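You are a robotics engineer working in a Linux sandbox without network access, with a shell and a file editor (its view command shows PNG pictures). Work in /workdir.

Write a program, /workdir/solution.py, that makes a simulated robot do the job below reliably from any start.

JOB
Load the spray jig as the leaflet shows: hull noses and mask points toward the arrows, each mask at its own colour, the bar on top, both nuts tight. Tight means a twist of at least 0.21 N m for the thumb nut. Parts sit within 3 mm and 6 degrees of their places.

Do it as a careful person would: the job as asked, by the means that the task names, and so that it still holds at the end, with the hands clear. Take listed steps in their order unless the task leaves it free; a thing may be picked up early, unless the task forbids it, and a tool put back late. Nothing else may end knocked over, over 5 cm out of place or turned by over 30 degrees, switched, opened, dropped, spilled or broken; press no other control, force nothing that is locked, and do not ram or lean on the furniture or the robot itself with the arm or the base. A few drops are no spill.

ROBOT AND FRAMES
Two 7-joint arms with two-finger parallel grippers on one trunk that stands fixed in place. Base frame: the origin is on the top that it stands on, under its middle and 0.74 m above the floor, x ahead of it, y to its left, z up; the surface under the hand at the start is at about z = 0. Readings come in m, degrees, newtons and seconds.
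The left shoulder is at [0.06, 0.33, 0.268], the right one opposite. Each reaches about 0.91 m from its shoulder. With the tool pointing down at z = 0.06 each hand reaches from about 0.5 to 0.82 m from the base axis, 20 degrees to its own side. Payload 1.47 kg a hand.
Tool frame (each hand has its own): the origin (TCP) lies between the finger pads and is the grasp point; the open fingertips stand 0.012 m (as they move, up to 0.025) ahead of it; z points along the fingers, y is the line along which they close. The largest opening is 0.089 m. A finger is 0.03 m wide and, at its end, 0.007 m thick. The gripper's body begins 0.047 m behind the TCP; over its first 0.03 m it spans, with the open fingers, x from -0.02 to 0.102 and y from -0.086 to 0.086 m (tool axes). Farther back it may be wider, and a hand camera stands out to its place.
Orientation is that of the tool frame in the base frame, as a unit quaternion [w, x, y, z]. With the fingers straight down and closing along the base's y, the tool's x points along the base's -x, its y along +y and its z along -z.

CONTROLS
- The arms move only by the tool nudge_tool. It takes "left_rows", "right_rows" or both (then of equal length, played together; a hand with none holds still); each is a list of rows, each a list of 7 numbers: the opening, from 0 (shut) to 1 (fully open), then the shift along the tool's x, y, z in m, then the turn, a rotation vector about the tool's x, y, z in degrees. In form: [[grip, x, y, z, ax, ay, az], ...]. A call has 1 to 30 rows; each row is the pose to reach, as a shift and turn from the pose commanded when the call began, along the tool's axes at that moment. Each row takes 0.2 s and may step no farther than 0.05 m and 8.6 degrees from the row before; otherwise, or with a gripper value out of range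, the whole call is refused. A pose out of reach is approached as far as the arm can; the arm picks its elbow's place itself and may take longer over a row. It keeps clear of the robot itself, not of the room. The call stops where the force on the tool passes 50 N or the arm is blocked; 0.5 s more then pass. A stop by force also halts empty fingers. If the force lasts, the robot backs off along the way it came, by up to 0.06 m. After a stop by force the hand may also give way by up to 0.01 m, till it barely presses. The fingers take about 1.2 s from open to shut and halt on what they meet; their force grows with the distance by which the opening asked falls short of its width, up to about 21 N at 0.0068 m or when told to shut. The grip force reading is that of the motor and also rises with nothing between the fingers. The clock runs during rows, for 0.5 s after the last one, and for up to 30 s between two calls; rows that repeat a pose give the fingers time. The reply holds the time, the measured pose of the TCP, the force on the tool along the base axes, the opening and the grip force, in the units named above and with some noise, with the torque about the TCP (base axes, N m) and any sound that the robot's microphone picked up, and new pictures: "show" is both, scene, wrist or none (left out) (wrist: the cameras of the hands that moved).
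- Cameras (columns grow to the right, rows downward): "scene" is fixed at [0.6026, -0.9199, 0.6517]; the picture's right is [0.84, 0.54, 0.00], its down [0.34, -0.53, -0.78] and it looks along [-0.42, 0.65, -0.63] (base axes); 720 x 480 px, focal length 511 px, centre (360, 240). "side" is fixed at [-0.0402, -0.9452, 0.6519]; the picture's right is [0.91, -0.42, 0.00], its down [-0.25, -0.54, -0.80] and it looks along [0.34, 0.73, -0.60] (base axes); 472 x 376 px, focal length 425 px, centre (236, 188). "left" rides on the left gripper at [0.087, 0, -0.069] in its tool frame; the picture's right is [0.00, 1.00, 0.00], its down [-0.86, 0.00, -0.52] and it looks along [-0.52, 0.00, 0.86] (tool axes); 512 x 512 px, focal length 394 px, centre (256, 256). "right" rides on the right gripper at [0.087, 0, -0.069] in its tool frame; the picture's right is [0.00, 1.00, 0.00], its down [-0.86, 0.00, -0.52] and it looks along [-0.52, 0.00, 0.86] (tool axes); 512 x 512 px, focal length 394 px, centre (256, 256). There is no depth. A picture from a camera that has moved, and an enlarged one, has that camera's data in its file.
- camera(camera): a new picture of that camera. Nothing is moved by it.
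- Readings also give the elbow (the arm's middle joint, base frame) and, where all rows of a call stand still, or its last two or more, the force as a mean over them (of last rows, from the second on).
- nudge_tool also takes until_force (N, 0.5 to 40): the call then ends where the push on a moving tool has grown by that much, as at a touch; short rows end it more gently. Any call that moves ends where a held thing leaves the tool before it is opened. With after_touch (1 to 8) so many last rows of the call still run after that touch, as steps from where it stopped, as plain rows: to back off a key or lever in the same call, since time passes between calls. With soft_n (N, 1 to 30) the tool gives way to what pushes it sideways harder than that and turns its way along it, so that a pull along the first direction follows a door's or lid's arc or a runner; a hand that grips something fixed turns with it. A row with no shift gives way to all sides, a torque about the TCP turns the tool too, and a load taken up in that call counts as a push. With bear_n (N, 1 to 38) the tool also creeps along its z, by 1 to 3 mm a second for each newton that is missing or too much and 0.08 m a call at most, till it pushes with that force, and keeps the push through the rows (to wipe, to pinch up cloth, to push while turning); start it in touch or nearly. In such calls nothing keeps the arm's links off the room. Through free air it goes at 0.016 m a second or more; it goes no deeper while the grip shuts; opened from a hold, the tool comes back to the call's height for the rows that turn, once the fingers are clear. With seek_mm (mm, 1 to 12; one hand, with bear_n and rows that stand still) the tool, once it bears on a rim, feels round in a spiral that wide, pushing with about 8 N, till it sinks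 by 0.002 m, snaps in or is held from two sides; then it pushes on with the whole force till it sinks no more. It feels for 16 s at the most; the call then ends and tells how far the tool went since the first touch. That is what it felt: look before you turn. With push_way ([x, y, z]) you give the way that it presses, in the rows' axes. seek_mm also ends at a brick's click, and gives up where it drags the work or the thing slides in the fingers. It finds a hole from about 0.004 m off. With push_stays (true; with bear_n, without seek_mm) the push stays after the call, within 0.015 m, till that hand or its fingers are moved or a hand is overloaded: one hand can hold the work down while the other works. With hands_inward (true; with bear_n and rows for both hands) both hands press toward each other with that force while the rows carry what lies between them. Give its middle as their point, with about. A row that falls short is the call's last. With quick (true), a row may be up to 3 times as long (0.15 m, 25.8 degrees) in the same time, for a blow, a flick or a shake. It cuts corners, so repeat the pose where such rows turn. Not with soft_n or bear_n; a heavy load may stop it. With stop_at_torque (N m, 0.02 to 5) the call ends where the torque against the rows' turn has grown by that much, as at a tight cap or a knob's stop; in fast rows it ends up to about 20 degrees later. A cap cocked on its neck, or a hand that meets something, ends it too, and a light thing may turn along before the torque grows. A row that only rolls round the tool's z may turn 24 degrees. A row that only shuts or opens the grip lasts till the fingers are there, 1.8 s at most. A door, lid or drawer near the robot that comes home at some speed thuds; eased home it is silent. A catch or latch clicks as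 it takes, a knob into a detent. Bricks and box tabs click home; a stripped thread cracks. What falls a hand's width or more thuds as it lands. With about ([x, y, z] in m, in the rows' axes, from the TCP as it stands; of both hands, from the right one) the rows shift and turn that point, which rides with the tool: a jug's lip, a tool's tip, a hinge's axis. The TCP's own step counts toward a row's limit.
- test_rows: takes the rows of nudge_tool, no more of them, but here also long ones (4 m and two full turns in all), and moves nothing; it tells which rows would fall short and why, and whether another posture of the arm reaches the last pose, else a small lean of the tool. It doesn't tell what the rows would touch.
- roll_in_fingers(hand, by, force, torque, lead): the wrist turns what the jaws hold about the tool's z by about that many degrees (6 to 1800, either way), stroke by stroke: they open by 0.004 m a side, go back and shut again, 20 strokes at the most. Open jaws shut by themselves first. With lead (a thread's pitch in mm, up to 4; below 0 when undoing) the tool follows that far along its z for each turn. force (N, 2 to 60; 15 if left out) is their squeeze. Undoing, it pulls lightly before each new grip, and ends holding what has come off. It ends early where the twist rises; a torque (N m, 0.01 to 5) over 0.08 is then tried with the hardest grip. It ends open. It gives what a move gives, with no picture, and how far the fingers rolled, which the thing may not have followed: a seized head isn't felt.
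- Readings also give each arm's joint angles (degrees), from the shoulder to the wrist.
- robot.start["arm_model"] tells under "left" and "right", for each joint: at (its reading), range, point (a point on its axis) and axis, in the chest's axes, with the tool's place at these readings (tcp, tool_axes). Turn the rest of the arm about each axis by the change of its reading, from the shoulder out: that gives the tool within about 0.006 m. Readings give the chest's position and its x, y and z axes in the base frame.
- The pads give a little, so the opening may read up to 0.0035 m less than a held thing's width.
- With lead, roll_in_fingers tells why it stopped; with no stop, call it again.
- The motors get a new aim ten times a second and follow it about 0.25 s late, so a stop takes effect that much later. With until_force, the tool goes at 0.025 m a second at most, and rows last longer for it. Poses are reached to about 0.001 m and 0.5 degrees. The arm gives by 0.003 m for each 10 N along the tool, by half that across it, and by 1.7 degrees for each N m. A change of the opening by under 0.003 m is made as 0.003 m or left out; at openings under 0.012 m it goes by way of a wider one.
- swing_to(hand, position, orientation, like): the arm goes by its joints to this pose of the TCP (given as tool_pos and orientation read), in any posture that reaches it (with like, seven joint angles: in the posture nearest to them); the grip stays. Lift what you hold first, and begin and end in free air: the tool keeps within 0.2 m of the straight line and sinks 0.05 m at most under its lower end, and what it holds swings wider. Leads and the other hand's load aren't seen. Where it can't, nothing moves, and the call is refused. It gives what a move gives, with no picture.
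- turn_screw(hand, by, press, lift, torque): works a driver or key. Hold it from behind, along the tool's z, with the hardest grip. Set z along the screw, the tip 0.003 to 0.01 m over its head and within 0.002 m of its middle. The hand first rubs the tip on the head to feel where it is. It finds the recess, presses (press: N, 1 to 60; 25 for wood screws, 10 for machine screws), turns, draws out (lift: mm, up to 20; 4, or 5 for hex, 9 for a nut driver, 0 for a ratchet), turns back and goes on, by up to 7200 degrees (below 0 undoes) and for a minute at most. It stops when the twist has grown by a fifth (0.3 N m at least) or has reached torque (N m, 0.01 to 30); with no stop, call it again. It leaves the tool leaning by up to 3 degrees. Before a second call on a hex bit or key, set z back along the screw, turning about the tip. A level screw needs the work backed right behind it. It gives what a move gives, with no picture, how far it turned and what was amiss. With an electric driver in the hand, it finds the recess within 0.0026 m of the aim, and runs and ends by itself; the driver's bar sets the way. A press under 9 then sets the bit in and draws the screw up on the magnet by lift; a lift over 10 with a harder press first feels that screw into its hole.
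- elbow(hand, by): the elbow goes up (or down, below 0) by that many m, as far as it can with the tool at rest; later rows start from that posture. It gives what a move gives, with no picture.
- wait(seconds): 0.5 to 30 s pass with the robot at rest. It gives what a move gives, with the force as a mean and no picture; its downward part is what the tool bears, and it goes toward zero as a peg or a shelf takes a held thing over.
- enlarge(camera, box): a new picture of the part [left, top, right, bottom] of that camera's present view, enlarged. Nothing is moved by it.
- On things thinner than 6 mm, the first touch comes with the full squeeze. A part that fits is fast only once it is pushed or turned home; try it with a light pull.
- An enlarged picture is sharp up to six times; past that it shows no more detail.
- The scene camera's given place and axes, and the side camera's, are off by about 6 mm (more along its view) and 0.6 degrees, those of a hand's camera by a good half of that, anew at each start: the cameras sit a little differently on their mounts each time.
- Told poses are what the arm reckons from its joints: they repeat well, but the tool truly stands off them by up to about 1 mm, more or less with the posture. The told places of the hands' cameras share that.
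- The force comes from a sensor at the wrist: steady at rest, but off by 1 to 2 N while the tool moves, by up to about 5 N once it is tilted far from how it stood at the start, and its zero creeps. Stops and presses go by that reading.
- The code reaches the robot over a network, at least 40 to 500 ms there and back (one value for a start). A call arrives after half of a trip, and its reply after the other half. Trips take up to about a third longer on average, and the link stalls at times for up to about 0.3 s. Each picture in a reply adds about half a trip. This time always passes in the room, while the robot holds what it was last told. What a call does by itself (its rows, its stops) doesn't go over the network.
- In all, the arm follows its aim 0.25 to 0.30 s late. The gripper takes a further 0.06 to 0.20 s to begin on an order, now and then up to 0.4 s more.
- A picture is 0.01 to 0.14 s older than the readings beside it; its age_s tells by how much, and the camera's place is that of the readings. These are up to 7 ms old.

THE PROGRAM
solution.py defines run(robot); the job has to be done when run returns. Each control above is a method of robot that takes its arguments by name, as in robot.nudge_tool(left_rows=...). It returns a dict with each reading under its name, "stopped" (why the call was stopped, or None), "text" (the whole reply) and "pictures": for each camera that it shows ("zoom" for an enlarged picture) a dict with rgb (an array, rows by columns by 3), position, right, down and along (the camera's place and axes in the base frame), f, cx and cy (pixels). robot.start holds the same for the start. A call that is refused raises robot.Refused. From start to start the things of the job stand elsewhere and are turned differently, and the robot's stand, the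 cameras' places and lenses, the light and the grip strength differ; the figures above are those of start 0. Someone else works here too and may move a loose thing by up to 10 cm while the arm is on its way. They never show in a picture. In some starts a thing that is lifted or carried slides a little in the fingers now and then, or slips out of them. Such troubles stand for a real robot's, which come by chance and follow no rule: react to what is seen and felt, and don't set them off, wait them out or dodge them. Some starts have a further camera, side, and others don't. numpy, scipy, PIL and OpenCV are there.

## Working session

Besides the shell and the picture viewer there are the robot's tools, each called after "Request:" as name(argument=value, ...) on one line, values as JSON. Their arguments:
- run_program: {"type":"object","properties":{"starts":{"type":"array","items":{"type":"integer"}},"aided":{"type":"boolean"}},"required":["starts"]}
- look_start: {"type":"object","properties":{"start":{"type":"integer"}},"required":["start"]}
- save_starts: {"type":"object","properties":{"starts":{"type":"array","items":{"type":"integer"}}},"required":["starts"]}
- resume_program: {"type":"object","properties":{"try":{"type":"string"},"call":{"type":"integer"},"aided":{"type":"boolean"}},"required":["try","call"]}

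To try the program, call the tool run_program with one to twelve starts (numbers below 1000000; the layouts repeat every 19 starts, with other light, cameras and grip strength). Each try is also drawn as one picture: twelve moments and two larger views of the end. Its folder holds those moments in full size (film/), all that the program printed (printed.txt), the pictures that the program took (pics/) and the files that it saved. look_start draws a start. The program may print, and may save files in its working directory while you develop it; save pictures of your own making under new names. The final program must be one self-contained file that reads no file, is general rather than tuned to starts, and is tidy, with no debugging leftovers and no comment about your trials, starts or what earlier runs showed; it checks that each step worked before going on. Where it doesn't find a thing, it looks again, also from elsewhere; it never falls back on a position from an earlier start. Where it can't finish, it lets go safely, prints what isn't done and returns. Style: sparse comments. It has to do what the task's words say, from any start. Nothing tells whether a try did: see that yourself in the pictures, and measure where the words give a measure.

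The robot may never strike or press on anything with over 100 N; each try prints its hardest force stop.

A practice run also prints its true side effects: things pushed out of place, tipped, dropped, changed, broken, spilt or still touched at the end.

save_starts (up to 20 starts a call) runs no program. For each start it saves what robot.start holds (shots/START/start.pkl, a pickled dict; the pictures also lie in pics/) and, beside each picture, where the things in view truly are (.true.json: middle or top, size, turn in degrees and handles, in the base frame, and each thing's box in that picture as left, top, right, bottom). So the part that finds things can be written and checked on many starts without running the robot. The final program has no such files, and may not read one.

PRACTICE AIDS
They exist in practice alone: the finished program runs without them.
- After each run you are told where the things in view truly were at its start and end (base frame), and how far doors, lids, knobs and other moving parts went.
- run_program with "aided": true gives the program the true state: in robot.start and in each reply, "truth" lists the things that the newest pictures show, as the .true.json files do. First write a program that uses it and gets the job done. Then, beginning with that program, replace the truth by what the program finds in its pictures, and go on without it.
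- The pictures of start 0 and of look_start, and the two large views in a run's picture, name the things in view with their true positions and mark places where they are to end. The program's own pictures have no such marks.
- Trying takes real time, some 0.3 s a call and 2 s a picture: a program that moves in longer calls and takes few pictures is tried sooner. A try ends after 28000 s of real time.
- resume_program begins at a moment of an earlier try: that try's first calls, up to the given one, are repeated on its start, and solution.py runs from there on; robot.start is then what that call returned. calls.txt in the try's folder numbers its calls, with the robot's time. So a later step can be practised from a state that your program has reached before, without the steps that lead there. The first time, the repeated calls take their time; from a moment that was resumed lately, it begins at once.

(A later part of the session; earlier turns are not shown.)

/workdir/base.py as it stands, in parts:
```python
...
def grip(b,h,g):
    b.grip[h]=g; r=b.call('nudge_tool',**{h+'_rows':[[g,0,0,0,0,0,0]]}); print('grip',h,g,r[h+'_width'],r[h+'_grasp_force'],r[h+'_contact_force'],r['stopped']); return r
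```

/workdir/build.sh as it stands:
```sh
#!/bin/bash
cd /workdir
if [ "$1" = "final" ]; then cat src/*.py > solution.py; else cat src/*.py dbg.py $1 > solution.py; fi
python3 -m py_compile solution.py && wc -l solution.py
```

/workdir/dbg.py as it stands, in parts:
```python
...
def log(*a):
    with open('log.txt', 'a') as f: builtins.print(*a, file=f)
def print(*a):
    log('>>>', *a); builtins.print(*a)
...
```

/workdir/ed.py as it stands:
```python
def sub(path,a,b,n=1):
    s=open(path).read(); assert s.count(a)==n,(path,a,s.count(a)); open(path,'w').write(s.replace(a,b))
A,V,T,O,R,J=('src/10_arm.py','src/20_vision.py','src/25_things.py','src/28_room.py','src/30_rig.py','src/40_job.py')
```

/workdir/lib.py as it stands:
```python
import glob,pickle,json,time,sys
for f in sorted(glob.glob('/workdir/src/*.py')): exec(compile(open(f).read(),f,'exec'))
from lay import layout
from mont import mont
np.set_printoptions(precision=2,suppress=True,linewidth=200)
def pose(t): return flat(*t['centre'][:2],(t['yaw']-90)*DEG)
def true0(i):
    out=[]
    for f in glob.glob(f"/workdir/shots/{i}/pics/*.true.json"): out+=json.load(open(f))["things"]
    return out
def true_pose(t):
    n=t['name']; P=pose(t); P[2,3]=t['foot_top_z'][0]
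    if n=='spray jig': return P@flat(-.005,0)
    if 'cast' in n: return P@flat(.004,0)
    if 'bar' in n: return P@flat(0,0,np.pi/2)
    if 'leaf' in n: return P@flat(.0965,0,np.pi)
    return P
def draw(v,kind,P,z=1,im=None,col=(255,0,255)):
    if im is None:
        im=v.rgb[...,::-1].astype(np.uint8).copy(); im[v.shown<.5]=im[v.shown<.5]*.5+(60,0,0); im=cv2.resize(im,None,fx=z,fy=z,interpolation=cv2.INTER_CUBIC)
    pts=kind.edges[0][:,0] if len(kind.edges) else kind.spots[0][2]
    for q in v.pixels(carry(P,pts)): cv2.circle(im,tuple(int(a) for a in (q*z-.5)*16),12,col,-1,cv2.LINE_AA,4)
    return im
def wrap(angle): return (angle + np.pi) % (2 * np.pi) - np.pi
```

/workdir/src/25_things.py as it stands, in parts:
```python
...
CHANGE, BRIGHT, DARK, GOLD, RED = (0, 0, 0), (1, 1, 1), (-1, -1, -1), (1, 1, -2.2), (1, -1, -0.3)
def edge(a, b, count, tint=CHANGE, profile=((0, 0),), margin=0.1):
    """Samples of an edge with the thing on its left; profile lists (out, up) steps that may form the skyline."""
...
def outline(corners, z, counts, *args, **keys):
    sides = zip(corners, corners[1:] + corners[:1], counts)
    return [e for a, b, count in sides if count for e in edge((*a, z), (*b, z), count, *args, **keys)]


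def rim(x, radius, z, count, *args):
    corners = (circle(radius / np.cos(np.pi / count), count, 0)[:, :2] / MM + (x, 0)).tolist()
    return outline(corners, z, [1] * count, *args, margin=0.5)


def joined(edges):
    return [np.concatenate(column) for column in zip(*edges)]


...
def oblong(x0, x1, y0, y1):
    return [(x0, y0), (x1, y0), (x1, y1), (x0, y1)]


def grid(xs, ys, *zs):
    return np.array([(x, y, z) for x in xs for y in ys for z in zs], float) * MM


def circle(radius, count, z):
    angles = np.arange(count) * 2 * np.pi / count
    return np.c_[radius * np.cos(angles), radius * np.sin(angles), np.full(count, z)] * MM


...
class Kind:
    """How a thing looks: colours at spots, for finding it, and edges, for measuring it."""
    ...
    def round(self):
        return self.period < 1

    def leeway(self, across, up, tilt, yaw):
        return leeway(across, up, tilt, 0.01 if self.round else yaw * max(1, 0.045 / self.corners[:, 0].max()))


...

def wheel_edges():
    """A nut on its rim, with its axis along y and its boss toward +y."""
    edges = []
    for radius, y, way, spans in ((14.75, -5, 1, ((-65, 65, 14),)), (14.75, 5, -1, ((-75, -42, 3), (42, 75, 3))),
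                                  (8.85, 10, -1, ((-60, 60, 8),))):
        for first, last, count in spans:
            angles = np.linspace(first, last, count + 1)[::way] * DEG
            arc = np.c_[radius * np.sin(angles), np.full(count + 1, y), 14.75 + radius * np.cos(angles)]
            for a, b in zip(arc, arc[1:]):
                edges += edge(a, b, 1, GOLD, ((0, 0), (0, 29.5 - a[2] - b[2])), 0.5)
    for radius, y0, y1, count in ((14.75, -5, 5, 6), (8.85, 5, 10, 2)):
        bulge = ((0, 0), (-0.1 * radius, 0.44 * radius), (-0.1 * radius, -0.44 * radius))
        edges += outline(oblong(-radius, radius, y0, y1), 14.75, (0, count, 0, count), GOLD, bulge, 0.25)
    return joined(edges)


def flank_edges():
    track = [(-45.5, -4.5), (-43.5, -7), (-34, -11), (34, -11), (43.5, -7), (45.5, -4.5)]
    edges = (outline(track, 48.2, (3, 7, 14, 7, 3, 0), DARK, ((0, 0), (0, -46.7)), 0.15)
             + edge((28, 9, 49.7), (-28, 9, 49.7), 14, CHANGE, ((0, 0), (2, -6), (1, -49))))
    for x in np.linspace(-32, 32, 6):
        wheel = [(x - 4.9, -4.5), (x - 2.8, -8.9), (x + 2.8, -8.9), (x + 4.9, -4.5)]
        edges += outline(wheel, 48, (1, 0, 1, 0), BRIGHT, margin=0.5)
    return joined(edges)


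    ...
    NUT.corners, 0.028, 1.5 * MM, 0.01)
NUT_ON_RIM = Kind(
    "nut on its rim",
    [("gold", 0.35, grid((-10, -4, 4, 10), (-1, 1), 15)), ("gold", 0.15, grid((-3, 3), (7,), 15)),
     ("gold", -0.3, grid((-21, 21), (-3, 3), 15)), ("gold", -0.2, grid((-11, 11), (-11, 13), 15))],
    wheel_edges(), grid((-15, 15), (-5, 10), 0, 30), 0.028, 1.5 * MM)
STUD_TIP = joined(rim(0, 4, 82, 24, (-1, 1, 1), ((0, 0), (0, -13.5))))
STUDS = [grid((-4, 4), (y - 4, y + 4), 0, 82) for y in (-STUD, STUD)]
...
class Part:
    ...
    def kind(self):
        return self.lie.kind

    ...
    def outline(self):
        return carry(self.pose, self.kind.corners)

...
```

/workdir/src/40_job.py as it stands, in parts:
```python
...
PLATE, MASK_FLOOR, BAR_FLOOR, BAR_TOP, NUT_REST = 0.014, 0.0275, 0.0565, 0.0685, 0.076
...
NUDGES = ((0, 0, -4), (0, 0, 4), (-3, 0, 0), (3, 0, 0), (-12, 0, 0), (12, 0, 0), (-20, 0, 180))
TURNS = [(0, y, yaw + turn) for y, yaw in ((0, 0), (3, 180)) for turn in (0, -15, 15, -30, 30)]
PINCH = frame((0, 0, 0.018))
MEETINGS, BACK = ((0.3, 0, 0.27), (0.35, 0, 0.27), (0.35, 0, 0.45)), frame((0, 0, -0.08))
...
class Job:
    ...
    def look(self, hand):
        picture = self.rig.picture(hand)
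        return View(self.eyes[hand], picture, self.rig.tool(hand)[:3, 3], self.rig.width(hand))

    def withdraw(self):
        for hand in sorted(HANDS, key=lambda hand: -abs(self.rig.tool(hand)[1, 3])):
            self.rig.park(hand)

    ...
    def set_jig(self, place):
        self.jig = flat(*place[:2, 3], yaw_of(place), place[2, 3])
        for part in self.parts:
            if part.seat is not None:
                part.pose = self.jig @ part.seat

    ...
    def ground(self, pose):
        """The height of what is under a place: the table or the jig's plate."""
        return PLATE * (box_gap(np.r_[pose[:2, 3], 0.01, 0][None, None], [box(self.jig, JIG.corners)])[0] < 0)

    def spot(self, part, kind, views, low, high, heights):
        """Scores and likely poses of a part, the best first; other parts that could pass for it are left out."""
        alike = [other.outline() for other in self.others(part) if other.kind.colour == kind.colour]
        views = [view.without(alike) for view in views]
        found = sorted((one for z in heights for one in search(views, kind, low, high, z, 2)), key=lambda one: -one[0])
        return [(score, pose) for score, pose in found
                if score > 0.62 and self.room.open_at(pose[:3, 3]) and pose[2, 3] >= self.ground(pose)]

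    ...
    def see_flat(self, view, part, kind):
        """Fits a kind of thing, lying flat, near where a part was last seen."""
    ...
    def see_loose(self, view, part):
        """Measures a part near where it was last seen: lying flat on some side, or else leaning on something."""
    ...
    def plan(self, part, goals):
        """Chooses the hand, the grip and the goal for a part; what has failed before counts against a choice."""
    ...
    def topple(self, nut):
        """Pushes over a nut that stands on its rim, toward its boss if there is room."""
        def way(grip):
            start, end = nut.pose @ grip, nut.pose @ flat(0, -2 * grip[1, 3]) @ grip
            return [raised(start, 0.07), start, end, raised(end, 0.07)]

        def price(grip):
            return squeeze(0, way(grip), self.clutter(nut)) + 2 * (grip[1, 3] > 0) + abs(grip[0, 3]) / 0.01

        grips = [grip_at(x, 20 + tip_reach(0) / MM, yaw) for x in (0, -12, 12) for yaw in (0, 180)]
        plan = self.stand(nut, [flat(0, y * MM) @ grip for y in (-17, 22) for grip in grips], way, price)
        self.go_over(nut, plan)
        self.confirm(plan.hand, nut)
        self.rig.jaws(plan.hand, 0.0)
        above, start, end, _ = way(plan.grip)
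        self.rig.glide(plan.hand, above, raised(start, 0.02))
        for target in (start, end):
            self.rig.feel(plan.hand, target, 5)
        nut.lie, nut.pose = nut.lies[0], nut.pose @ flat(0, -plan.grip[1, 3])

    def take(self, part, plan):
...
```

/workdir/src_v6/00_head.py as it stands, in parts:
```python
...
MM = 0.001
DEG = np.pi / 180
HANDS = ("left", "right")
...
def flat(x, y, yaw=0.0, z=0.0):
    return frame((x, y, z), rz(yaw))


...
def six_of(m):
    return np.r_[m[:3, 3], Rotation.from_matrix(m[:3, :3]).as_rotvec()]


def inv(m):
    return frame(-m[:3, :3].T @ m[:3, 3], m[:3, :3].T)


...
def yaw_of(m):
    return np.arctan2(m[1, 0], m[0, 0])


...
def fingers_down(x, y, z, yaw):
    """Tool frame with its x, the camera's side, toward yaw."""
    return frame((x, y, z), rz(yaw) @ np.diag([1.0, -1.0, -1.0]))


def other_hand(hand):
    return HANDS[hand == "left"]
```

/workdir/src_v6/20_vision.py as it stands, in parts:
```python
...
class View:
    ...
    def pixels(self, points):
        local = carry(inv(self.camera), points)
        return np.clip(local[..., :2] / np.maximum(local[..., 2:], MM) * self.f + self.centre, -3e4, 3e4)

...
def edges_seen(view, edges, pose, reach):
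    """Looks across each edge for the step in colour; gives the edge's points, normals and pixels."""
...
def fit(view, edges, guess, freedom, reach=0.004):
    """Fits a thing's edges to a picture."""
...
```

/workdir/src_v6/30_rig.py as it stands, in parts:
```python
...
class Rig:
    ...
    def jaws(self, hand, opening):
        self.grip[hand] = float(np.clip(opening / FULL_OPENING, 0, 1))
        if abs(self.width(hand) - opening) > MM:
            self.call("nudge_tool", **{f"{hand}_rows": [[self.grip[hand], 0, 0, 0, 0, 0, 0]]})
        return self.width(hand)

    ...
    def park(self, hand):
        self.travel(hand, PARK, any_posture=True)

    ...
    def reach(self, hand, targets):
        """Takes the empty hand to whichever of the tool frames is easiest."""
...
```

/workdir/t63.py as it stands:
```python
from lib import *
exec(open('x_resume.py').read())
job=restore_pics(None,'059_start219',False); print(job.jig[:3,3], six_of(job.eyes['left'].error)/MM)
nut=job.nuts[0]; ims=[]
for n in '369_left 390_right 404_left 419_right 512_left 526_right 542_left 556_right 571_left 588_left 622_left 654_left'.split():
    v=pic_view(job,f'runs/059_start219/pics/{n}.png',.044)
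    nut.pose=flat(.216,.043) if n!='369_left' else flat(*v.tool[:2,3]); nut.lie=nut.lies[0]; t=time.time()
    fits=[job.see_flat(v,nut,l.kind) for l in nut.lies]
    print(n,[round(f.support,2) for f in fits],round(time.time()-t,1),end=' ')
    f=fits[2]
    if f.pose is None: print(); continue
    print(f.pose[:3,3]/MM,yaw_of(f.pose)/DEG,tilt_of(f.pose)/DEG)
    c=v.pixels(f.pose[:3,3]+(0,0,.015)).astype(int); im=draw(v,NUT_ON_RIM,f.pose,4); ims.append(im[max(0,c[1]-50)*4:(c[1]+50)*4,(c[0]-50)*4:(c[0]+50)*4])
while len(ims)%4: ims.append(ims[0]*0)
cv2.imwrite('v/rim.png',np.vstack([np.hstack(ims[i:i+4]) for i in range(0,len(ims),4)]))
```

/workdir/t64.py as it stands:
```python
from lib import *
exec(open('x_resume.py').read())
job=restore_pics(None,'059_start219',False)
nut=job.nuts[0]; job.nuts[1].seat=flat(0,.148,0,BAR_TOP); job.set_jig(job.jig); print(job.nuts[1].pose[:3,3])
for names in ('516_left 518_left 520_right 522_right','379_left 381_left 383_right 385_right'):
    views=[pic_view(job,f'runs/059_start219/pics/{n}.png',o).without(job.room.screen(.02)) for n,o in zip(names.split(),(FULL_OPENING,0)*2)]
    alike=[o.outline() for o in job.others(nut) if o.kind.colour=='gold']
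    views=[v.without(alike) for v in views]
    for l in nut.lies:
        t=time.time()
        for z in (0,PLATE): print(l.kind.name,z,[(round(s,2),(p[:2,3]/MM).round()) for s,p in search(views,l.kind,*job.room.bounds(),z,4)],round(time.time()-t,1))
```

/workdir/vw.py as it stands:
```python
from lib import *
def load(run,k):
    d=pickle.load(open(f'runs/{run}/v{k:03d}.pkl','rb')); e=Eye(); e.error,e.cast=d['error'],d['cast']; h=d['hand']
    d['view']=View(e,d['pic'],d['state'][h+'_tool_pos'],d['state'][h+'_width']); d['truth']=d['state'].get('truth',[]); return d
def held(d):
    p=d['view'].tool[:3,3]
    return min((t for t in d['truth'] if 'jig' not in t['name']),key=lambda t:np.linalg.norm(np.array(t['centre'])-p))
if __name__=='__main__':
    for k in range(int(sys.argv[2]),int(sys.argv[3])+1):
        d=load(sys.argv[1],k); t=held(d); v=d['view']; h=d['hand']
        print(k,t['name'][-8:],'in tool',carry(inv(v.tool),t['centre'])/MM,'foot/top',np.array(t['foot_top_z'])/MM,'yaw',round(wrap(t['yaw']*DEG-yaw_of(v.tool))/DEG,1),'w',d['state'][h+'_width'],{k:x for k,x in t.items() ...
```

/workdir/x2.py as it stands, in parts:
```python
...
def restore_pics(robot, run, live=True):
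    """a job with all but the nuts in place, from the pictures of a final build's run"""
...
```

View /workdir/runs/060_start219/film.png

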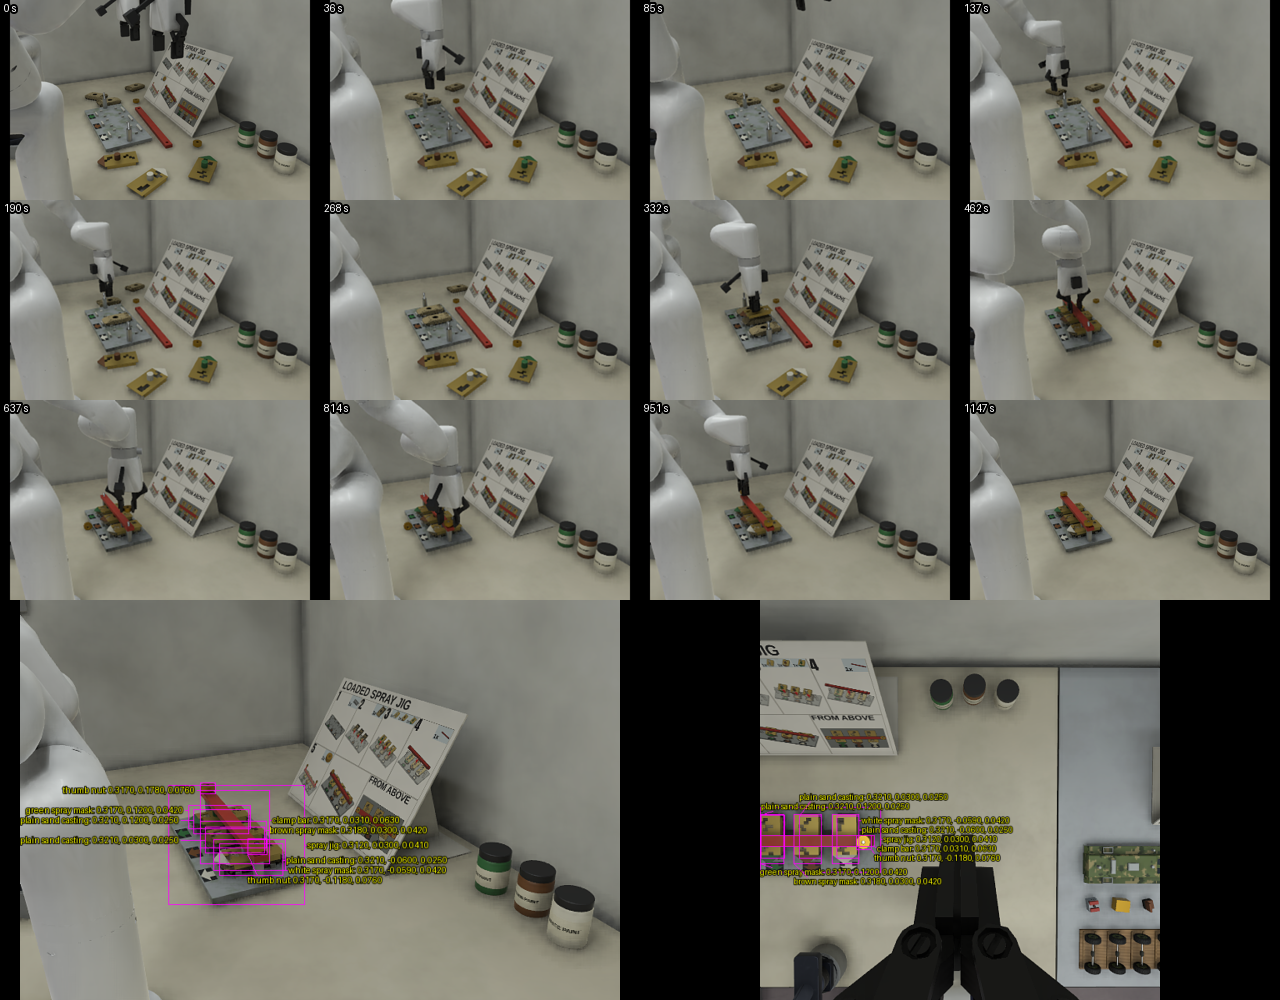

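```bash
cd /workdir; python3 - <<'EOF'
from ed import *
sub(J,'''            start, end = nut.pose @ grip, nut.pose @ flat(0, -2 * grip[1, 3]) @ grip
''','''            foot = flat(*nut.pose[:2, 3], yaw_of(nut.pose), self.ground(nut.pose))
            start, end = foot @ grip, foot @ flat(0, -2 * grip[1, 3]) @ grip
''')
sub(J,'''        nut.lie, nut.pose = nut.lies[0], nut.pose @ flat(0, -plan.grip[1, 3])
''','''        nut.lie, nut.pose = nut.lies[0], flat(*end[:2, 3], z=self.ground(nut.pose))
''')
EOF
cat > x1.py <<'EOF'
def run(robot):
    job = restore_pics(robot, '059_start219')
    job.nuts[1].seat = flat(0, .148, 0, BAR_TOP); job.set_jig(job.jig); job.tight = [job.nuts[1]]
    job.withdraw(); nut = job.nuts[0]
    for hand in HANDS:
        job.rig.park(other_hand(hand)); job.rig.jaws(hand, .044)
        for yaw in range(15 * (hand == 'right'), 360, 30):
            try: job.rig.reach(hand, [fingers_down(.216, .044 + .02 * (yaw % 60 > 20), .132, yaw * DEG)])
            except Trouble as t: log(yaw, t); continue
            nut.pose, nut.lie = flat(.216, .043), nut.lies[0]
            log(hand, yaw)
            try: job.see_loose(job.look(hand), nut)
            except Trouble as t: log(t)
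    job.withdraw()
EOF
cat x_resume.py x1.py > x2.py; ./build.sh x2.py
```

```text
2097 solution.py
```

Request:
resume_program(try="059_start219", call=456)

```text
start 219: the program ran to its end; ended at 980 s after 63 calls; force stops 0; side effects: none; picture: runs/061_start219/film.png
truly, at the start (base frame, m): spray jig middle [0.312, 0.03, 0.041], turned -90.0 degrees; plain sand casting middle [0.352, 0.24, 0.011], turned 95.0 degrees; green spray mask middle [0.456, -0.343, 0.015], turned 129.0 degrees; plain sand casting middle [0.316, 0.338, 0.011], turned -139.0 degrees; brown spray mask middle [0.25, -0.197, 0.015], turned -102.0 degrees; plain sand casting middle [0.529, 0.376, 0.011], turned 111.0 degrees; white spray mask middle [0.299, -0.323, 0.015], turned 112.0 degrees; clamp bar middle [0.433, -0.033, 0.006], turned -94.0 degrees; thumb nut middle [0.465, 0.203, 0.008], turned 53.0 degrees; thumb nut middle [0.509, -0.229, 0.008], turned 105.0 degrees; spray jig leaflet middle [0.615, 0.03, 0.133], turned -90.0 degrees; green paint jar middle [0.656, -0.29, 0.036], turned -102.0 degrees; brown paint jar middle [0.668, -0.365, 0.036], turned -88.0 degrees; white paint jar middle [0.656, -0.44, 0.036], turned -74.0 degrees
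truly, at the end (base frame, m): spray jig middle [0.312, 0.03, 0.041], turned -90.0 degrees; plain sand casting middle [0.322, 0.12, 0.025], turned -90.0 degrees; green spray mask middle [0.317, 0.12, 0.042], turned -90.0 degrees; plain sand casting middle [0.322, 0.03, 0.025], turned -90.0 degrees; brown spray mask middle [0.318, 0.03, 0.042], turned -90.0 degrees; plain sand casting middle [0.321, -0.06, 0.025], turned -90.0 degrees; white spray mask middle [0.318, -0.059, 0.042], turned -90.0 degrees; clamp bar middle [0.318, 0.031, 0.063], turned -90.0 degrees; thumb nut middle [0.216, 0.043, 0.015], turned -1.0 degrees; thumb nut middle [0.317, -0.118, 0.076], turned 91.0 degrees
```

```bash
cd /workdir; cat runs/061_start219/log.txt | cut -c1-220
```

```text
left 0
      v001 see_loose nut on its rim 0.80/25 moved [0.5 3.2 0. ] [ -0.   -0.  179.2] 
left 30
      v002 see_loose nut on its rim 0.89/27 moved [0.1 3.9 0.5] [  1.7  -2.2 179.5] 
left 60
      v003 see_loose nut 0.56/41  
the nut isn't where it was
left 90
      v004 see_loose nut on its rim 0.86/25 moved [0.4 3.6 0. ] [  0.    0.  179.3] 
left 120
      v005 see_loose nut 0.57/41  
the nut isn't where it was
left 150
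      v006 see_loose nut 0.57/41  
the nut isn't where it was
left 180
      v007 see_loose nut on its rim 0.98/15 moved [-0.7  3.6  0. ] [ -0.    0.  178.8] 
left 210
      v008 see_loose nut on its rim 0.77/41 moved [-9.4  4.8  9.6] [ -37.6    8.8 -174.6] 
left 240
      v009 see_loose nut on its rim 0.68/41 moved [-0.   2.9  0. ] [ -0.   -0.  178.2] 
left 270
      v010 see_loose nut on its rim 0.84/25 moved [-0.2  2.8  0. ] [ -0.   -0.1 178.8] 
left 300
      v011 see_loose nut on its rim 0.73/41 moved [0.2 3.1 0. ] [ -0.   -0.1 178.5] 
left 330
      v012 see_loose nut 0.64/41  
the nut isn't where it was
right 15
      v013 see_loose nut 0.48/41  
the nut isn't where it was
right 45
      v014 see_loose nut 0.60/41  
the nut isn't where it was
right 75
      v015 see_loose nut on its rim 0.73/41 moved [0.5 2.3 0. ] [   0.    -0.  -178.7] 
right 105
      v016 see_loose nut on its rim 0.68/41 moved [0.8 2.3 0. ] [  0.    0.  177.9] 
right 135
      v017 see_loose nut on its rim 0.73/41 moved [0.6 2.4 0. ] [ -0.    0.1 178.7] 
right 165
      v018 see_loose nut 0.66/41  
the nut isn't where it was
right 195
      v019 see_loose nut on its rim 0.91/27 moved [0.2 3.1 0.5] [  1.2  -2.3 178.6] 
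right 225
      v020 see_loose nut 0.46/41  
the nut isn't where it was
right 255
      v021 see_loose nut on its rim 0.66/41 moved [-0.5  1.6  0. ] [  -0.     0.  -178.1] 
right 285
      v022 see_loose nut on its rim 0.80/25 moved [0.7 2.6 0. ] [  0.   -0.1 178. ] 
right 315
      v023 see_loose nut on its rim 0.77/41 moved [1.  2.5 0. ] [  0.   -0.1 177.1] 
right 345
      v024 see_loose nut on its rim 0.86/25 moved [0.5 2.6 0. ] [  0.  -0. 179.] 
```

```bash
cd /workdir; export OMP_NUM_THREADS=1 OPENBLAS_NUM_THREADS=1; cat > t65.py <<'EOF'
from vw import *
exec(open('x_resume.py').read())
job=restore_pics(None,'059_start219',False); nut=job.nuts[0]; ims=[]
job.nuts[1].seat=flat(0,.148,0,BAR_TOP); job.set_jig(job.jig)
P=flat(.216,.046,179*DEG)
for k in range(1,25):
    v=load('061_start219',k)['view']; f=fit(v,NUT_ON_RIM.edges,P,NUT_ON_RIM.leeway(3,.5,.3,4))
    nut.pose=flat(.216,.043); nut.lie=nut.lies[0]
    sp=job.spot(nut,NUT_ON_RIM,[v],P[:2,3]-.13,P[:2,3]+.13,[0.])[:1]
    fits=[job.see_flat(v,nut,l.kind) for l in nut.lies]
    print(k,'true',round(f.support,2),'flat',[round(float(x.support),2) for x in fits],[(round(s,2),six_of(inv(P)@p)[:2]/MM,round(yaw_of(inv(P)@p)/DEG)) for s,p in sp], end=' ')
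    try: job.see_loose(v,nut); print(nut.kind.name, six_of(inv(P)@nut.pose)[:3]/MM, six_of(inv(P)@nut.pose)[3:]/DEG)
    except Trouble as t: print(t)
    c=v.pixels(f.pose[:3,3]+(0,0,.015)).astype(int); im=draw(v,NUT_ON_RIM,f.pose,3)
    pts,nrm,found,shown=edges_seen(v,NUT_ON_RIM.edges,f.pose,2.)
    for q in found: cv2.circle(im,tuple(int(a) for a in (q*3-.5)*16),16,(0,255,0),-1,cv2.LINE_AA,4)
    ims.append(im[(c[1]-42)*3:(c[1]+42)*3,(c[0]-42)*3:(c[0]+42)*3])
cv2.imwrite('v/rim.png',np.vstack([np.hstack(ims[i:i+6]) for i in range(0,len(ims),6)]))
EOF
python3 t65.py
```

```text
1 true 0.8 flat [0.38, 0.42, 0.8] [(1.0, array([-0.52,  0.99]), -21)] nut on its rim [-0.47 -0.18  0.  ] [-0.02  0.    0.22]
2 true 0.68 flat [0.47, 0.4, 0.68] [(1.0, array([0.98, 1.02]), -3)] nut on its rim [-0.09 -0.85  0.53] [-1.4  -1.11  0.52]
3 true 0.8 flat [0.5, 0.46, 0.3] [(1.0, array([0.98, 1.02]), -76)] the nut isn't where it was
4 true 0.86 flat [0.44, 0.44, 0.86] [(1.0, array([-0.52,  0.99]), -45)] nut on its rim [-0.36 -0.65  0.  ] [ 0.03 -0.01  0.27]
5 true 0.68 flat [0.39, 0.43, 0.39] [(1.0, array([-0.52,  0.99]), -64)] the nut isn't where it was
6 true 0.73 flat [0.33, 0.38, 0.36] [(1.0, array([-0.52,  0.99]), -64)] the nut isn't where it was
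7 true 1.0 flat [0.42, 0.36, 0.98] [(1.0, array([-0.49, -0.51]), -21)] nut on its rim [ 0.72 -0.57  0.  ] [ 0.01  0.   -0.18]
8 true 0.66 flat [0.39, 0.4, 0.66] [(1.0, array([-0.49, -0.51]), -173)] nut on its rim [ 9.42 -1.61  9.56] [ -5.49 -24.36   2.19]
9 true 0.7 flat [0.54, 0.35, 0.68] [(1.0, array([0.98, 1.02]), 131)] nut on its rim [0.02 0.06 0.01] [-0.01  0.01 -0.85]
10 true 0.77 flat [0.56, 0.36, 0.82] [(1.0, array([0.98, 1.02]), -179)] nut on its rim [0.17 0.2  0.01] [-0.04  0.   -0.22]
11 true 0.73 flat [0.61, 0.36, 0.73] [(1.0, array([-0.49, -0.51]), -173)] nut on its rim [-0.25 -0.11  0.01] [-0.04  0.   -0.49]
12 true 0.61 flat [0.36, 0.42, 0.64] [(1.0, array([-0.49, -0.51]), -21)] the nut isn't where it was
13 true 0.45 flat [0.4, 0.43, 0.48] [(1.0, array([0.96, 2.52]), -9)] the nut isn't where it was
14 true 0.75 flat [0.44, 0.46, 0.25] [(1.0, array([0.96, 2.52]), -76)] the nut isn't where it was
15 true 0.68 flat [0.53, 0.43, 0.73] [(1.0, array([-0.54,  2.49]), -124)] nut on its rim [-0.52  0.65  0.01] [0.02 0.01 2.34]
16 true 0.66 flat [0.51, 0.4, 0.68] [(1.0, array([-0.54,  2.49]), -45)] nut on its rim [-0.84  0.7   0.01] [ 0.03 -0.01 -1.06]
17 true 0.73 flat [0.43, 0.46, 0.73] [(1.0, array([-0.54,  2.49]), -173)] nut on its rim [-0.57  0.56  0.  ] [ 0.03  0.   -0.35]
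18 true 0.66 flat [0.33, 0.46, 0.64] [(1.0, array([-0.54,  2.49]), -21)] the nut isn't where it was
19 true 0.59 flat [0.39, 0.38, 0.7] [(1.0, array([-0.49, -0.51]), -21)] nut on its rim [-0.19 -0.1   0.46] [-1.47 -0.78 -0.4 ]
20 true 0.73 flat [0.43, 0.39, 0.45] [(1.0, array([-0.49, -0.51]), -173)] the nut isn't where it was
21 true 0.75 flat [0.5, 0.4, 0.66] [(1.0, array([-0.52,  0.99]), -130)] nut on its rim [0.5  1.38 0.01] [-0.02 -0.01  2.88]
22 true 0.77 flat [0.46, 0.4, 0.8] [(1.0, array([-0.49, -0.51]), -179)] nut on its rim [-0.71  0.36  0.01] [-0.06 -0.   -0.98]
23 true 0.75 flat [0.44, 0.44, 0.77] [(1.0, array([-0.49, -0.51]), -179)] nut on its rim [-1.03  0.49  0.01] [-0.04 -0.   -1.92]
24 true 0.8 flat [0.46, 0.47, 0.86] [(1.0, array([-0.52,  0.99]), -21)] nut on its rim [-0.51  0.39  0.  ] [-0.01 -0.   -0.05]
```

View /workdir/v/rim.png

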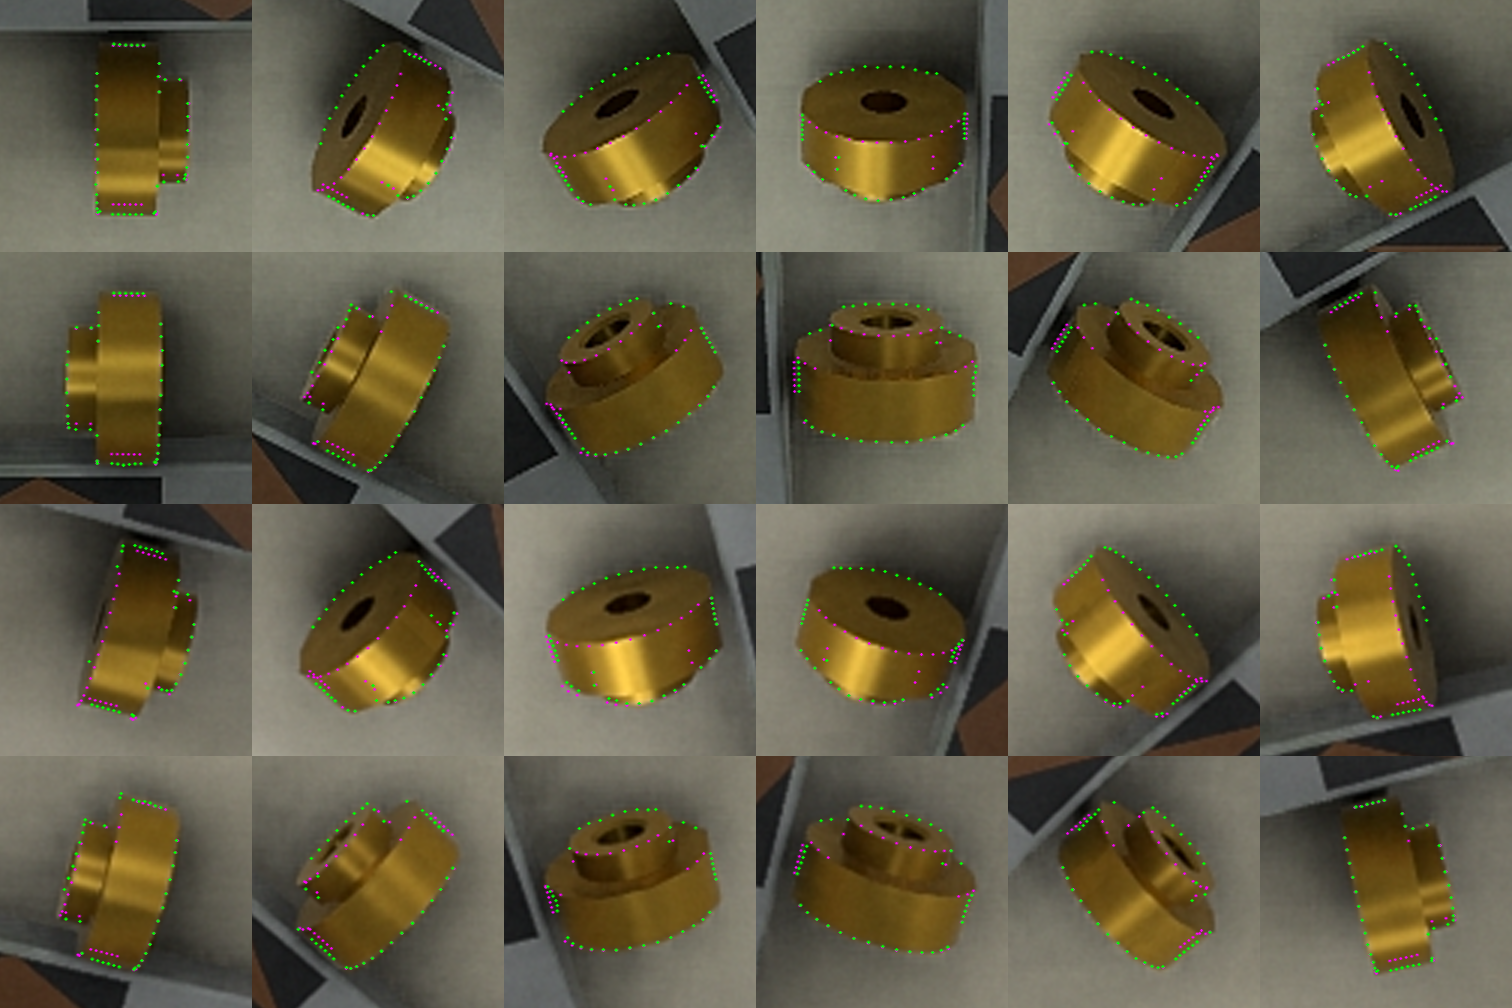

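```bash
cd /workdir; export OMP_NUM_THREADS=1 OPENBLAS_NUM_THREADS=1; python3 - <<'EOF'
from ed import *
s=open(T).read(); a=s.index('def wheel_edges'); b=s.index('def flank_edges')
open(T,'w').write(s[:a]+'''def wheel_edges():
    """A nut on its rim, with its axis along y and its boss toward +y."""
    edges = outline(oblong(-14.75, 14.75, -5, 5), 14.75, (0, 6, 0, 6), GOLD, ((0, 0), (-1.2, 6), (-1.2, -6)), 0.25)
    for radius, y, way, xs in ((14.75, -5, 1, np.linspace(-11, 11, 14)), (14.75, 5, -1, (-11, -10, 10, 11)),
                               (8.85, 10, -1, np.linspace(-5, 5, 8))):
        for x in xs:
            half = np.sqrt(radius ** 2 - x ** 2)
            edges += edge((x, y, 14.75 + half), (x + way, y, 14.75 + half), 1, GOLD, ((0, 0), (0, -2 * half)), 0)
    return joined(edges)


'''+s[b:])
s=open(T).read(); a=s.index('NUT_ON_RIM = Kind('); b=s.index('STUD_TIP =')
open(T,'w').write(s[:a]+'''NUT_ON_RIM = Kind("nut on its rim", [("gold", 0.5, circle(6, 8, 15)), ("gold", -0.5, circle(20, 12, 15))],
                  wheel_edges(), grid((-15, 15), (-5, 10), 0, 30), 0.028, 1.5 * MM)
'''+s[b:])
sub(J,'''TURNS = [(0, y, yaw + turn) for y, yaw in ((0, 0), (3, 180)) for turn in (0, -15, 15, -30, 30)]
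''','''TURNS = [(0, 0, yaw) for yaw in range(20, 360, 20)]
''')
EOF
python3 t65.py; python3 t63.py; python3 t64.py
```

```text
1 true 0.82 flat [0.38, 0.42, 0.82] [(1.0, array([0.96, 2.52]), -179)] nut on its rim [ 0.55 -0.19  0.  ] [-0.01 -0.    0.24]
2 true 0.84 flat [0.47, 0.4, 0.79] [(1.0, array([-0.57,  3.99]), -179)] nut on its rim [-0.82 -0.42  0.  ] [ 0.01 -0.   -1.64]
3 true 0.84 flat [0.5, 0.46, 0.53] [(1.0, array([-0.57,  3.99]), -179)] the nut isn't where it was
4 true 1.0 flat [0.44, 0.44, 0.95] [(1.0, array([0.93, 4.02]), -179)] nut on its rim [-0.38 -0.58  0.01] [ 0.03 -0.01 -0.4 ]
5 true 0.84 flat [0.39, 0.43, 0.58] [(1.0, array([0.93, 4.02]), -179)] the nut isn't where it was
6 true 0.82 flat [0.33, 0.38, 0.82] [(1.0, array([0.93, 4.02]), -179)] nut on its rim [-0.04 -0.52  0.  ] [ 0.02 -0.01 -0.87]
7 true 0.87 flat [0.42, 0.36, 0.87] [(1.0, array([-0.52,  0.99]), -179)] nut on its rim [ 0.02 -0.58  0.  ] [ 0.01  0.   -0.23]
8 true 0.71 flat [0.39, 0.4, 0.68] [(1.0, array([0.98, 1.02]), -179)] nut on its rim [ 1.   -0.44  0.  ] [-0.02  0.    0.49]
9 true 0.79 flat [0.54, 0.35, 0.79] [(1.0, array([ 1.03, -1.98]), -173)] nut on its rim [0.03 0.04 0.  ] [-0.03  0.   -0.6 ]
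10 true 0.84 flat [0.56, 0.36, 0.84] [(1.0, array([ 1.01, -0.48]), -173)] nut on its rim [0.14 0.16 0.01] [-0.06  0.01 -0.2 ]
11 true 0.79 flat [0.61, 0.36, 0.79] [(1.0, array([ 1.03, -1.98]), -153)] nut on its rim [ 0.62 -0.13  0.01] [-0.03  0.01 -0.23]
12 true 0.63 flat [0.36, 0.42, 0.66] [(1.0, array([0.98, 1.02]), -179)] nut on its rim [-0.59 -0.21  0.01] [-0.03  0.   -0.62]
13 true 0.47 flat [0.4, 0.43, 0.5] [(1.0, array([0.93, 4.02]), -179)] the nut isn't where it was
14 true 0.71 flat [0.44, 0.46, 0.79] [(1.0, array([-2.1 ,  5.46]), -179)] nut on its rim [-1.34  0.56  0.  ] [ 0.02 -0.01 -1.69]
15 true 0.79 flat [0.53, 0.43, 0.84] [(1.0, array([-0.6 ,  5.49]), -179)] nut on its rim [0.05 0.82 0.01] [ 0.04 -0.01  0.23]
16 true 0.76 flat [0.51, 0.4, 0.84] [(1.0, array([-0.6 ,  5.49]), -179)] nut on its rim [-0.88  0.78  0.01] [ 0.04 -0.01 -0.84]
17 true 0.79 flat [0.43, 0.46, 0.84] [(1.0, array([-0.54,  2.49]), -179)] nut on its rim [-0.77  0.64  0.  ] [ 0.03 -0.01 -0.55]
18 true 0.79 flat [0.33, 0.46, 0.53] [(1.0, array([-0.57,  3.99]), -179)] the nut isn't where it was
19 true 0.55 flat [0.39, 0.38, 0.61] [(1.0, array([-0.54,  2.49]), -179)] the nut isn't where it was
20 true 0.79 flat [0.43, 0.39, 0.79] [(1.0, array([-0.54,  2.49]), -179)] nut on its rim [-0.77  0.91  0.  ] [-0.02 -0.   -1.09]
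21 true 0.84 flat [0.5, 0.4, 0.84] [(1.0, array([ 1.01, -0.48]), -173)] nut on its rim [-0.77  1.36  0.01] [-0.05  0.   -2.13]
22 true 0.87 flat [0.46, 0.4, 0.89] [(1.0, array([-0.49, -0.51]), -153)] nut on its rim [-0.11  0.4   0.01] [-0.04  0.01  0.14]
23 true 0.84 flat [0.44, 0.44, 0.84] [(1.0, array([ 1.01, -0.48]), -153)] nut on its rim [-1.11  0.39  0.01] [-0.06  0.02 -2.5 ]
24 true 0.84 flat [0.46, 0.47, 0.82] [(1.0, array([-0.54,  2.49]), -179)] nut on its rim [-1.24  0.37  0.  ] [-0.    0.   -0.74]
[0.32 0.03 0.  ] [-0.06  1.13  1.94  0.59  3.73  2.35]
369_left [np.float64(0.47), np.float64(0.94), np.float64(0.5)] 0.4 [436.77 257.96   0.07] 66.77504144300704 0.017809806861166625
390_right [np.float64(0.33), np.float64(0.35), np.float64(0.84)] 0.5 [217.14  46.93  -0.06] 178.1531492283124 0.006183862012397047
404_left [np.float64(0.4), np.float64(0.42), np.float64(0.84)] 0.5 [215.73  45.74  -0.05] 178.96503251018302 0.003046177268712967
419_right [np.float64(0.43), np.float64(0.44), np.float64(0.79)] 0.5 [217.77  46.51  -0.02] 177.87522944559143 0.0024731050634929194
512_left [np.float64(0.46), np.float64(0.39), np.float64(0.79)] 0.5 [215.03  46.15  -0.  ] 178.6052456943159 0.023960563710397752
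526_right [np.float64(0.35), np.float64(0.43), np.float64(0.84)] 0.5 [216.14  46.22  -0.01] 178.46244369534008 0.013804048203689025
542_left [np.float64(0.4), np.float64(0.47), np.float64(0.84)] 0.5 [215.29  46.18  -0.01] 178.8497846176923 0.005200124531687983
556_right [np.float64(0.38), np.float64(0.44), np.float64(0.68)] 0.5 [217.16  45.92  -0.03] 179.18570538925349 0.001423281640688676
571_left [np.float64(0.35), np.float64(0.33), np.float64(0.84)] 0.8 [214.01  45.31  -0.04] 179.0531097135918 0.00821571146750291
588_left [np.float64(0.4), np.float64(0.36), np.float64(0.82)] 0.5 [215.33  45.64   0.02] 178.84724929308317 0.027709838166912346
622_left [np.float64(0.36), np.float64(0.39), np.float64(0.89)] 0.4 [214.7   45.26  -0.1 ] 179.2202472945569 0.011882889996545
654_left [np.float64(0.28), np.float64(0.42), np.float64(0.84)] 0.5 [215.56  45.72  -0.05] 178.45887612151841 0.00750956732095626
[ 0.32 -0.12  0.07]
nut 0 [(0.9, array([215.,  43.])), (0.37, array([ 28., -32.])), (0.32, array([371.,  14.])), (0.33, array([371.,  49.]))] 0.7
nut 0.014 [(0.93, array([218.,  47.])), (0.37, array([ 35., -26.])), (0.33, array([373.,  98.])), (0.32, array([370., -37.]))] 1.7
upturned nut 0 [(0.61, array([214.,  41.])), (0.33, array([ 25., -34.])), (0.27, array([368., 109.])), (0.26, array([365., -46.]))] 0.6
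upturned nut 0.014 [(0.7, array([220.,  44.])), (0.31, array([ 32., -28.])), (0.26, array([368., 101.])), (0.27, array([367., -38.]))] 1.3
nut on its rim 0 [(0.99, array([217.,  44.])), (0.37, array([ 31., -35.])), (0.33, array([373., -38.])), (0.33, array([374.,  53.]))] 0.6
nut on its rim 0.014 [(1.0, array([220.,  44.])), (0.37, array([ 38., -29.])), (0.33, array([376.,  58.])), (0.33, array([376., 148.]))] 1.1
nut 0 [(1.0, array([ 509., -227.])), (0.86, array([215.,  43.])), (0.37, array([ 29., -34.])), (0.33, array([370., -79.]))] 0.6
nut 0.014 [(1.0, array([ 509., -229.])), (0.88, array([220.,  47.])), (0.37, array([ 37., -28.])), (0.33, array([371.,  98.]))] 1.2
upturned nut 0 [(0.99, array([ 511., -227.])), (0.62, array([215.,  40.])), (0.33, array([ 25., -34.])), (0.28, array([367., 109.]))] 0.5
upturned nut 0.014 [(0.99, array([ 509., -229.])), (0.71, array([220.,  46.])), (0.34, array([ 34., -31.])), (0.27, array([367., 101.]))] 1.1
nut on its rim 0 [(1.0, array([ 511., -227.])), (0.99, array([218.,  43.])), (0.37, array([ 31., -38.])), (0.33, array([373., 101.]))] 0.5
nut on its rim 0.014 [(1.0, array([ 509., -229.])), (1.0, array([220.,  44.])), (0.37, array([ 38., -32.])), (0.33, array([373., -88.]))] 1.1
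```

```bash
cd /workdir; export OMP_NUM_THREADS=1 OPENBLAS_NUM_THREADS=1; python3 - <<'EOF'
from ed import *
sub(T,'[("gold", 0.5, circle(6, 8, 15)), ("gold", -0.5, circle(20, 12, 15))]','[("gold", 0.5, circle(8.5, 12, 15)), ("gold", -0.5, circle(17, 16, 15))]')
sub(T,'np.linspace(-11, 11, 14)), (14.75, 5, -1, (-11, -10, 10, 11))','np.linspace(-9.5, 9.5, 14)), (14.75, 5, -1, (-10.5, -10, 10, 10.5))')
EOF
python3 t65.py | cut -c1-150; python3 t64.py | grep rim; grep -n "NUT_ON_RIM = " -A2 src/25_things.py
```

```text
1 true 0.84 flat [0.38, 0.42, 0.84] [(0.95, array([-0.54,  2.49]), -103)] nut on its rim [-0.51 -0.24  0.  ] [-0.    0.   -0.62]
2 true 0.84 flat [0.47, 0.4, 0.82] [(1.0, array([-0.52,  0.99]), -149)] nut on its rim [-0.82 -0.47  0.  ] [ 0.01 -0.   -1.02]
3 true 0.84 flat [0.5, 0.46, 0.82] [(1.0, array([ 1.01, -0.48]), -171)] nut on its rim [ 0.47 -0.38  0.  ] [ 0.03 -0.01  0.37]
4 true 1.0 flat [0.44, 0.44, 1.0] [(1.0, array([-0.49, -0.51]), -149)] nut on its rim [-0.4  -0.63  0.  ] [ 0.04 -0.01  0.38]
5 true 0.84 flat [0.39, 0.43, 0.82] [(1.0, array([-0.49, -0.51]), -171)] nut on its rim [ 0.87 -0.39  0.  ] [ 0.   -0.   -2.18]
6 true 0.84 flat [0.33, 0.38, 0.84] [(1.0, array([-0.52,  0.99]), -149)] nut on its rim [-0.04 -0.52  0.  ] [ 0.03 -0.01 -0.35]
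7 true 0.87 flat [0.42, 0.36, 0.92] [(0.99, array([-0.52,  0.99]), -103)] nut on its rim [ 0.21 -0.57  0.  ] [ 0.01  0.   -0.07]
8 true 0.66 flat [0.39, 0.4, 0.68] [(1.0, array([-0.52,  0.99]), -164)] nut on its rim [-0.11 -0.41  0.  ] [-0.02  0.   -0.88]
9 true 0.79 flat [0.54, 0.35, 0.79] [(1.0, array([ 1.03, -1.98]), -141)] nut on its rim [0.03 0.07 0.01] [-0.03  0.   -0.82]
10 true 0.84 flat [0.56, 0.36, 0.84] [(1.0, array([ 1.01, -0.48]), -171)] nut on its rim [0.15 0.19 0.01] [-0.07  0.01 -0.38]
11 true 0.79 flat [0.61, 0.36, 0.79] [(1.0, array([-0.49, -0.51]), -149)] nut on its rim [ 0.61 -0.13  0.01] [-0.03  0.02 -0.4 ]
12 true 0.63 flat [0.36, 0.42, 0.66] [(1.0, array([0.98, 1.02]), -164)] nut on its rim [-0.58 -0.2   0.01] [-0.03 -0.   -0.42]
13 true 0.47 flat [0.4, 0.43, 0.53] [(0.94, array([0.93, 4.02]), -164)] the nut isn't where it was
14 true 0.68 flat [0.44, 0.46, 0.79] [(1.0, array([-0.52,  0.99]), -164)] nut on its rim [-1.34  0.53  0.  ] [ 0.02  0.   -1.11]
15 true 0.79 flat [0.53, 0.43, 0.89] [(1.0, array([-0.52,  0.99]), -171)] nut on its rim [-0.54  0.76  0.01] [0.04 0.02 1.11]
16 true 0.76 flat [0.51, 0.4, 0.82] [(1.0, array([-0.52,  0.99]), -179)] nut on its rim [-0.87  0.78  0.01] [ 0.03 -0.01 -1.01]
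17 true 0.79 flat [0.43, 0.46, 0.84] [(1.0, array([-0.54,  2.49]), -171)] nut on its rim [-0.78  0.63  0.01] [ 0.03 -0.01 -0.45]
18 true 0.76 flat [0.33, 0.46, 0.58] [(1.0, array([-0.57,  3.99]), -103)] the nut isn't where it was
19 true 0.55 flat [0.39, 0.38, 0.61] [(1.0, array([-0.54,  2.49]), -164)] the nut isn't where it was
20 true 0.79 flat [0.43, 0.39, 0.79] [(1.0, array([-0.52,  0.99]), -164)] nut on its rim [-0.78  0.93  0.  ] [-0.02  0.   -1.26]
21 true 0.87 flat [0.5, 0.4, 0.87] [(0.99, array([-0.52,  0.99]), -171)] nut on its rim [-0.76  1.4   0.01] [-0.03  0.01 -2.86]
22 true 0.87 flat [0.46, 0.4, 0.92] [(1.0, array([-0.52,  0.99]), -171)] nut on its rim [-0.11  0.44  0.01] [-0.03  0.01 -0.02]
23 true 0.82 flat [0.44, 0.44, 0.79] [(1.0, array([-0.52,  0.99]), -88)] nut on its rim [-1.13  0.45  0.01] [-0.06  0.02 -2.8 ]
24 true 0.84 flat [0.46, 0.47, 0.84] [(1.0, array([-0.54,  2.49]), -164)] nut on its rim [-1.23  0.38  0.  ] [-0.01 -0.   -0.74]
nut on its rim 0 [(0.96, array([215.,  44.])), (0.34, array([ 28., -35.])), (0.28, array([371., -40.])), (0.28, array([373.,  52.]))] 0.9
nut on its rim 0.014 [(0.93, array([220.,  47.])), (0.34, array([ 35., -28.])), (0.28, array([374., 146.])), (0.28, array([374.,  56.]))] 1.8
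nut on its rim 0 [(1.0, array([ 511., -227.])), (0.91, array([217.,  43.])), (0.34, array([ 29., -38.])), (0.29, array([373., 103.]))] 0.7
nut on its rim 0.014 [(1.0, array([ 509., -229.])), (0.93, array([220.,  47.])), (0.34, array([ 37., -31.])), (0.28, array([373.,   4.]))] 1.4
218:NUT_ON_RIM = Kind("nut on its rim", [("gold", 0.5, circle(8.5, 12, 15)), ("gold", -0.5, circle(17, 16, 15))],
219-                  wheel_edges(), grid((-15, 15), (-5, 10), 0, 30), 0.028, 1.5 * MM)
220-STUD_TIP = joined(rim(0, 4, 82, 24, (-1, 1, 1), ((0, 0), (0, -13.5))))
```

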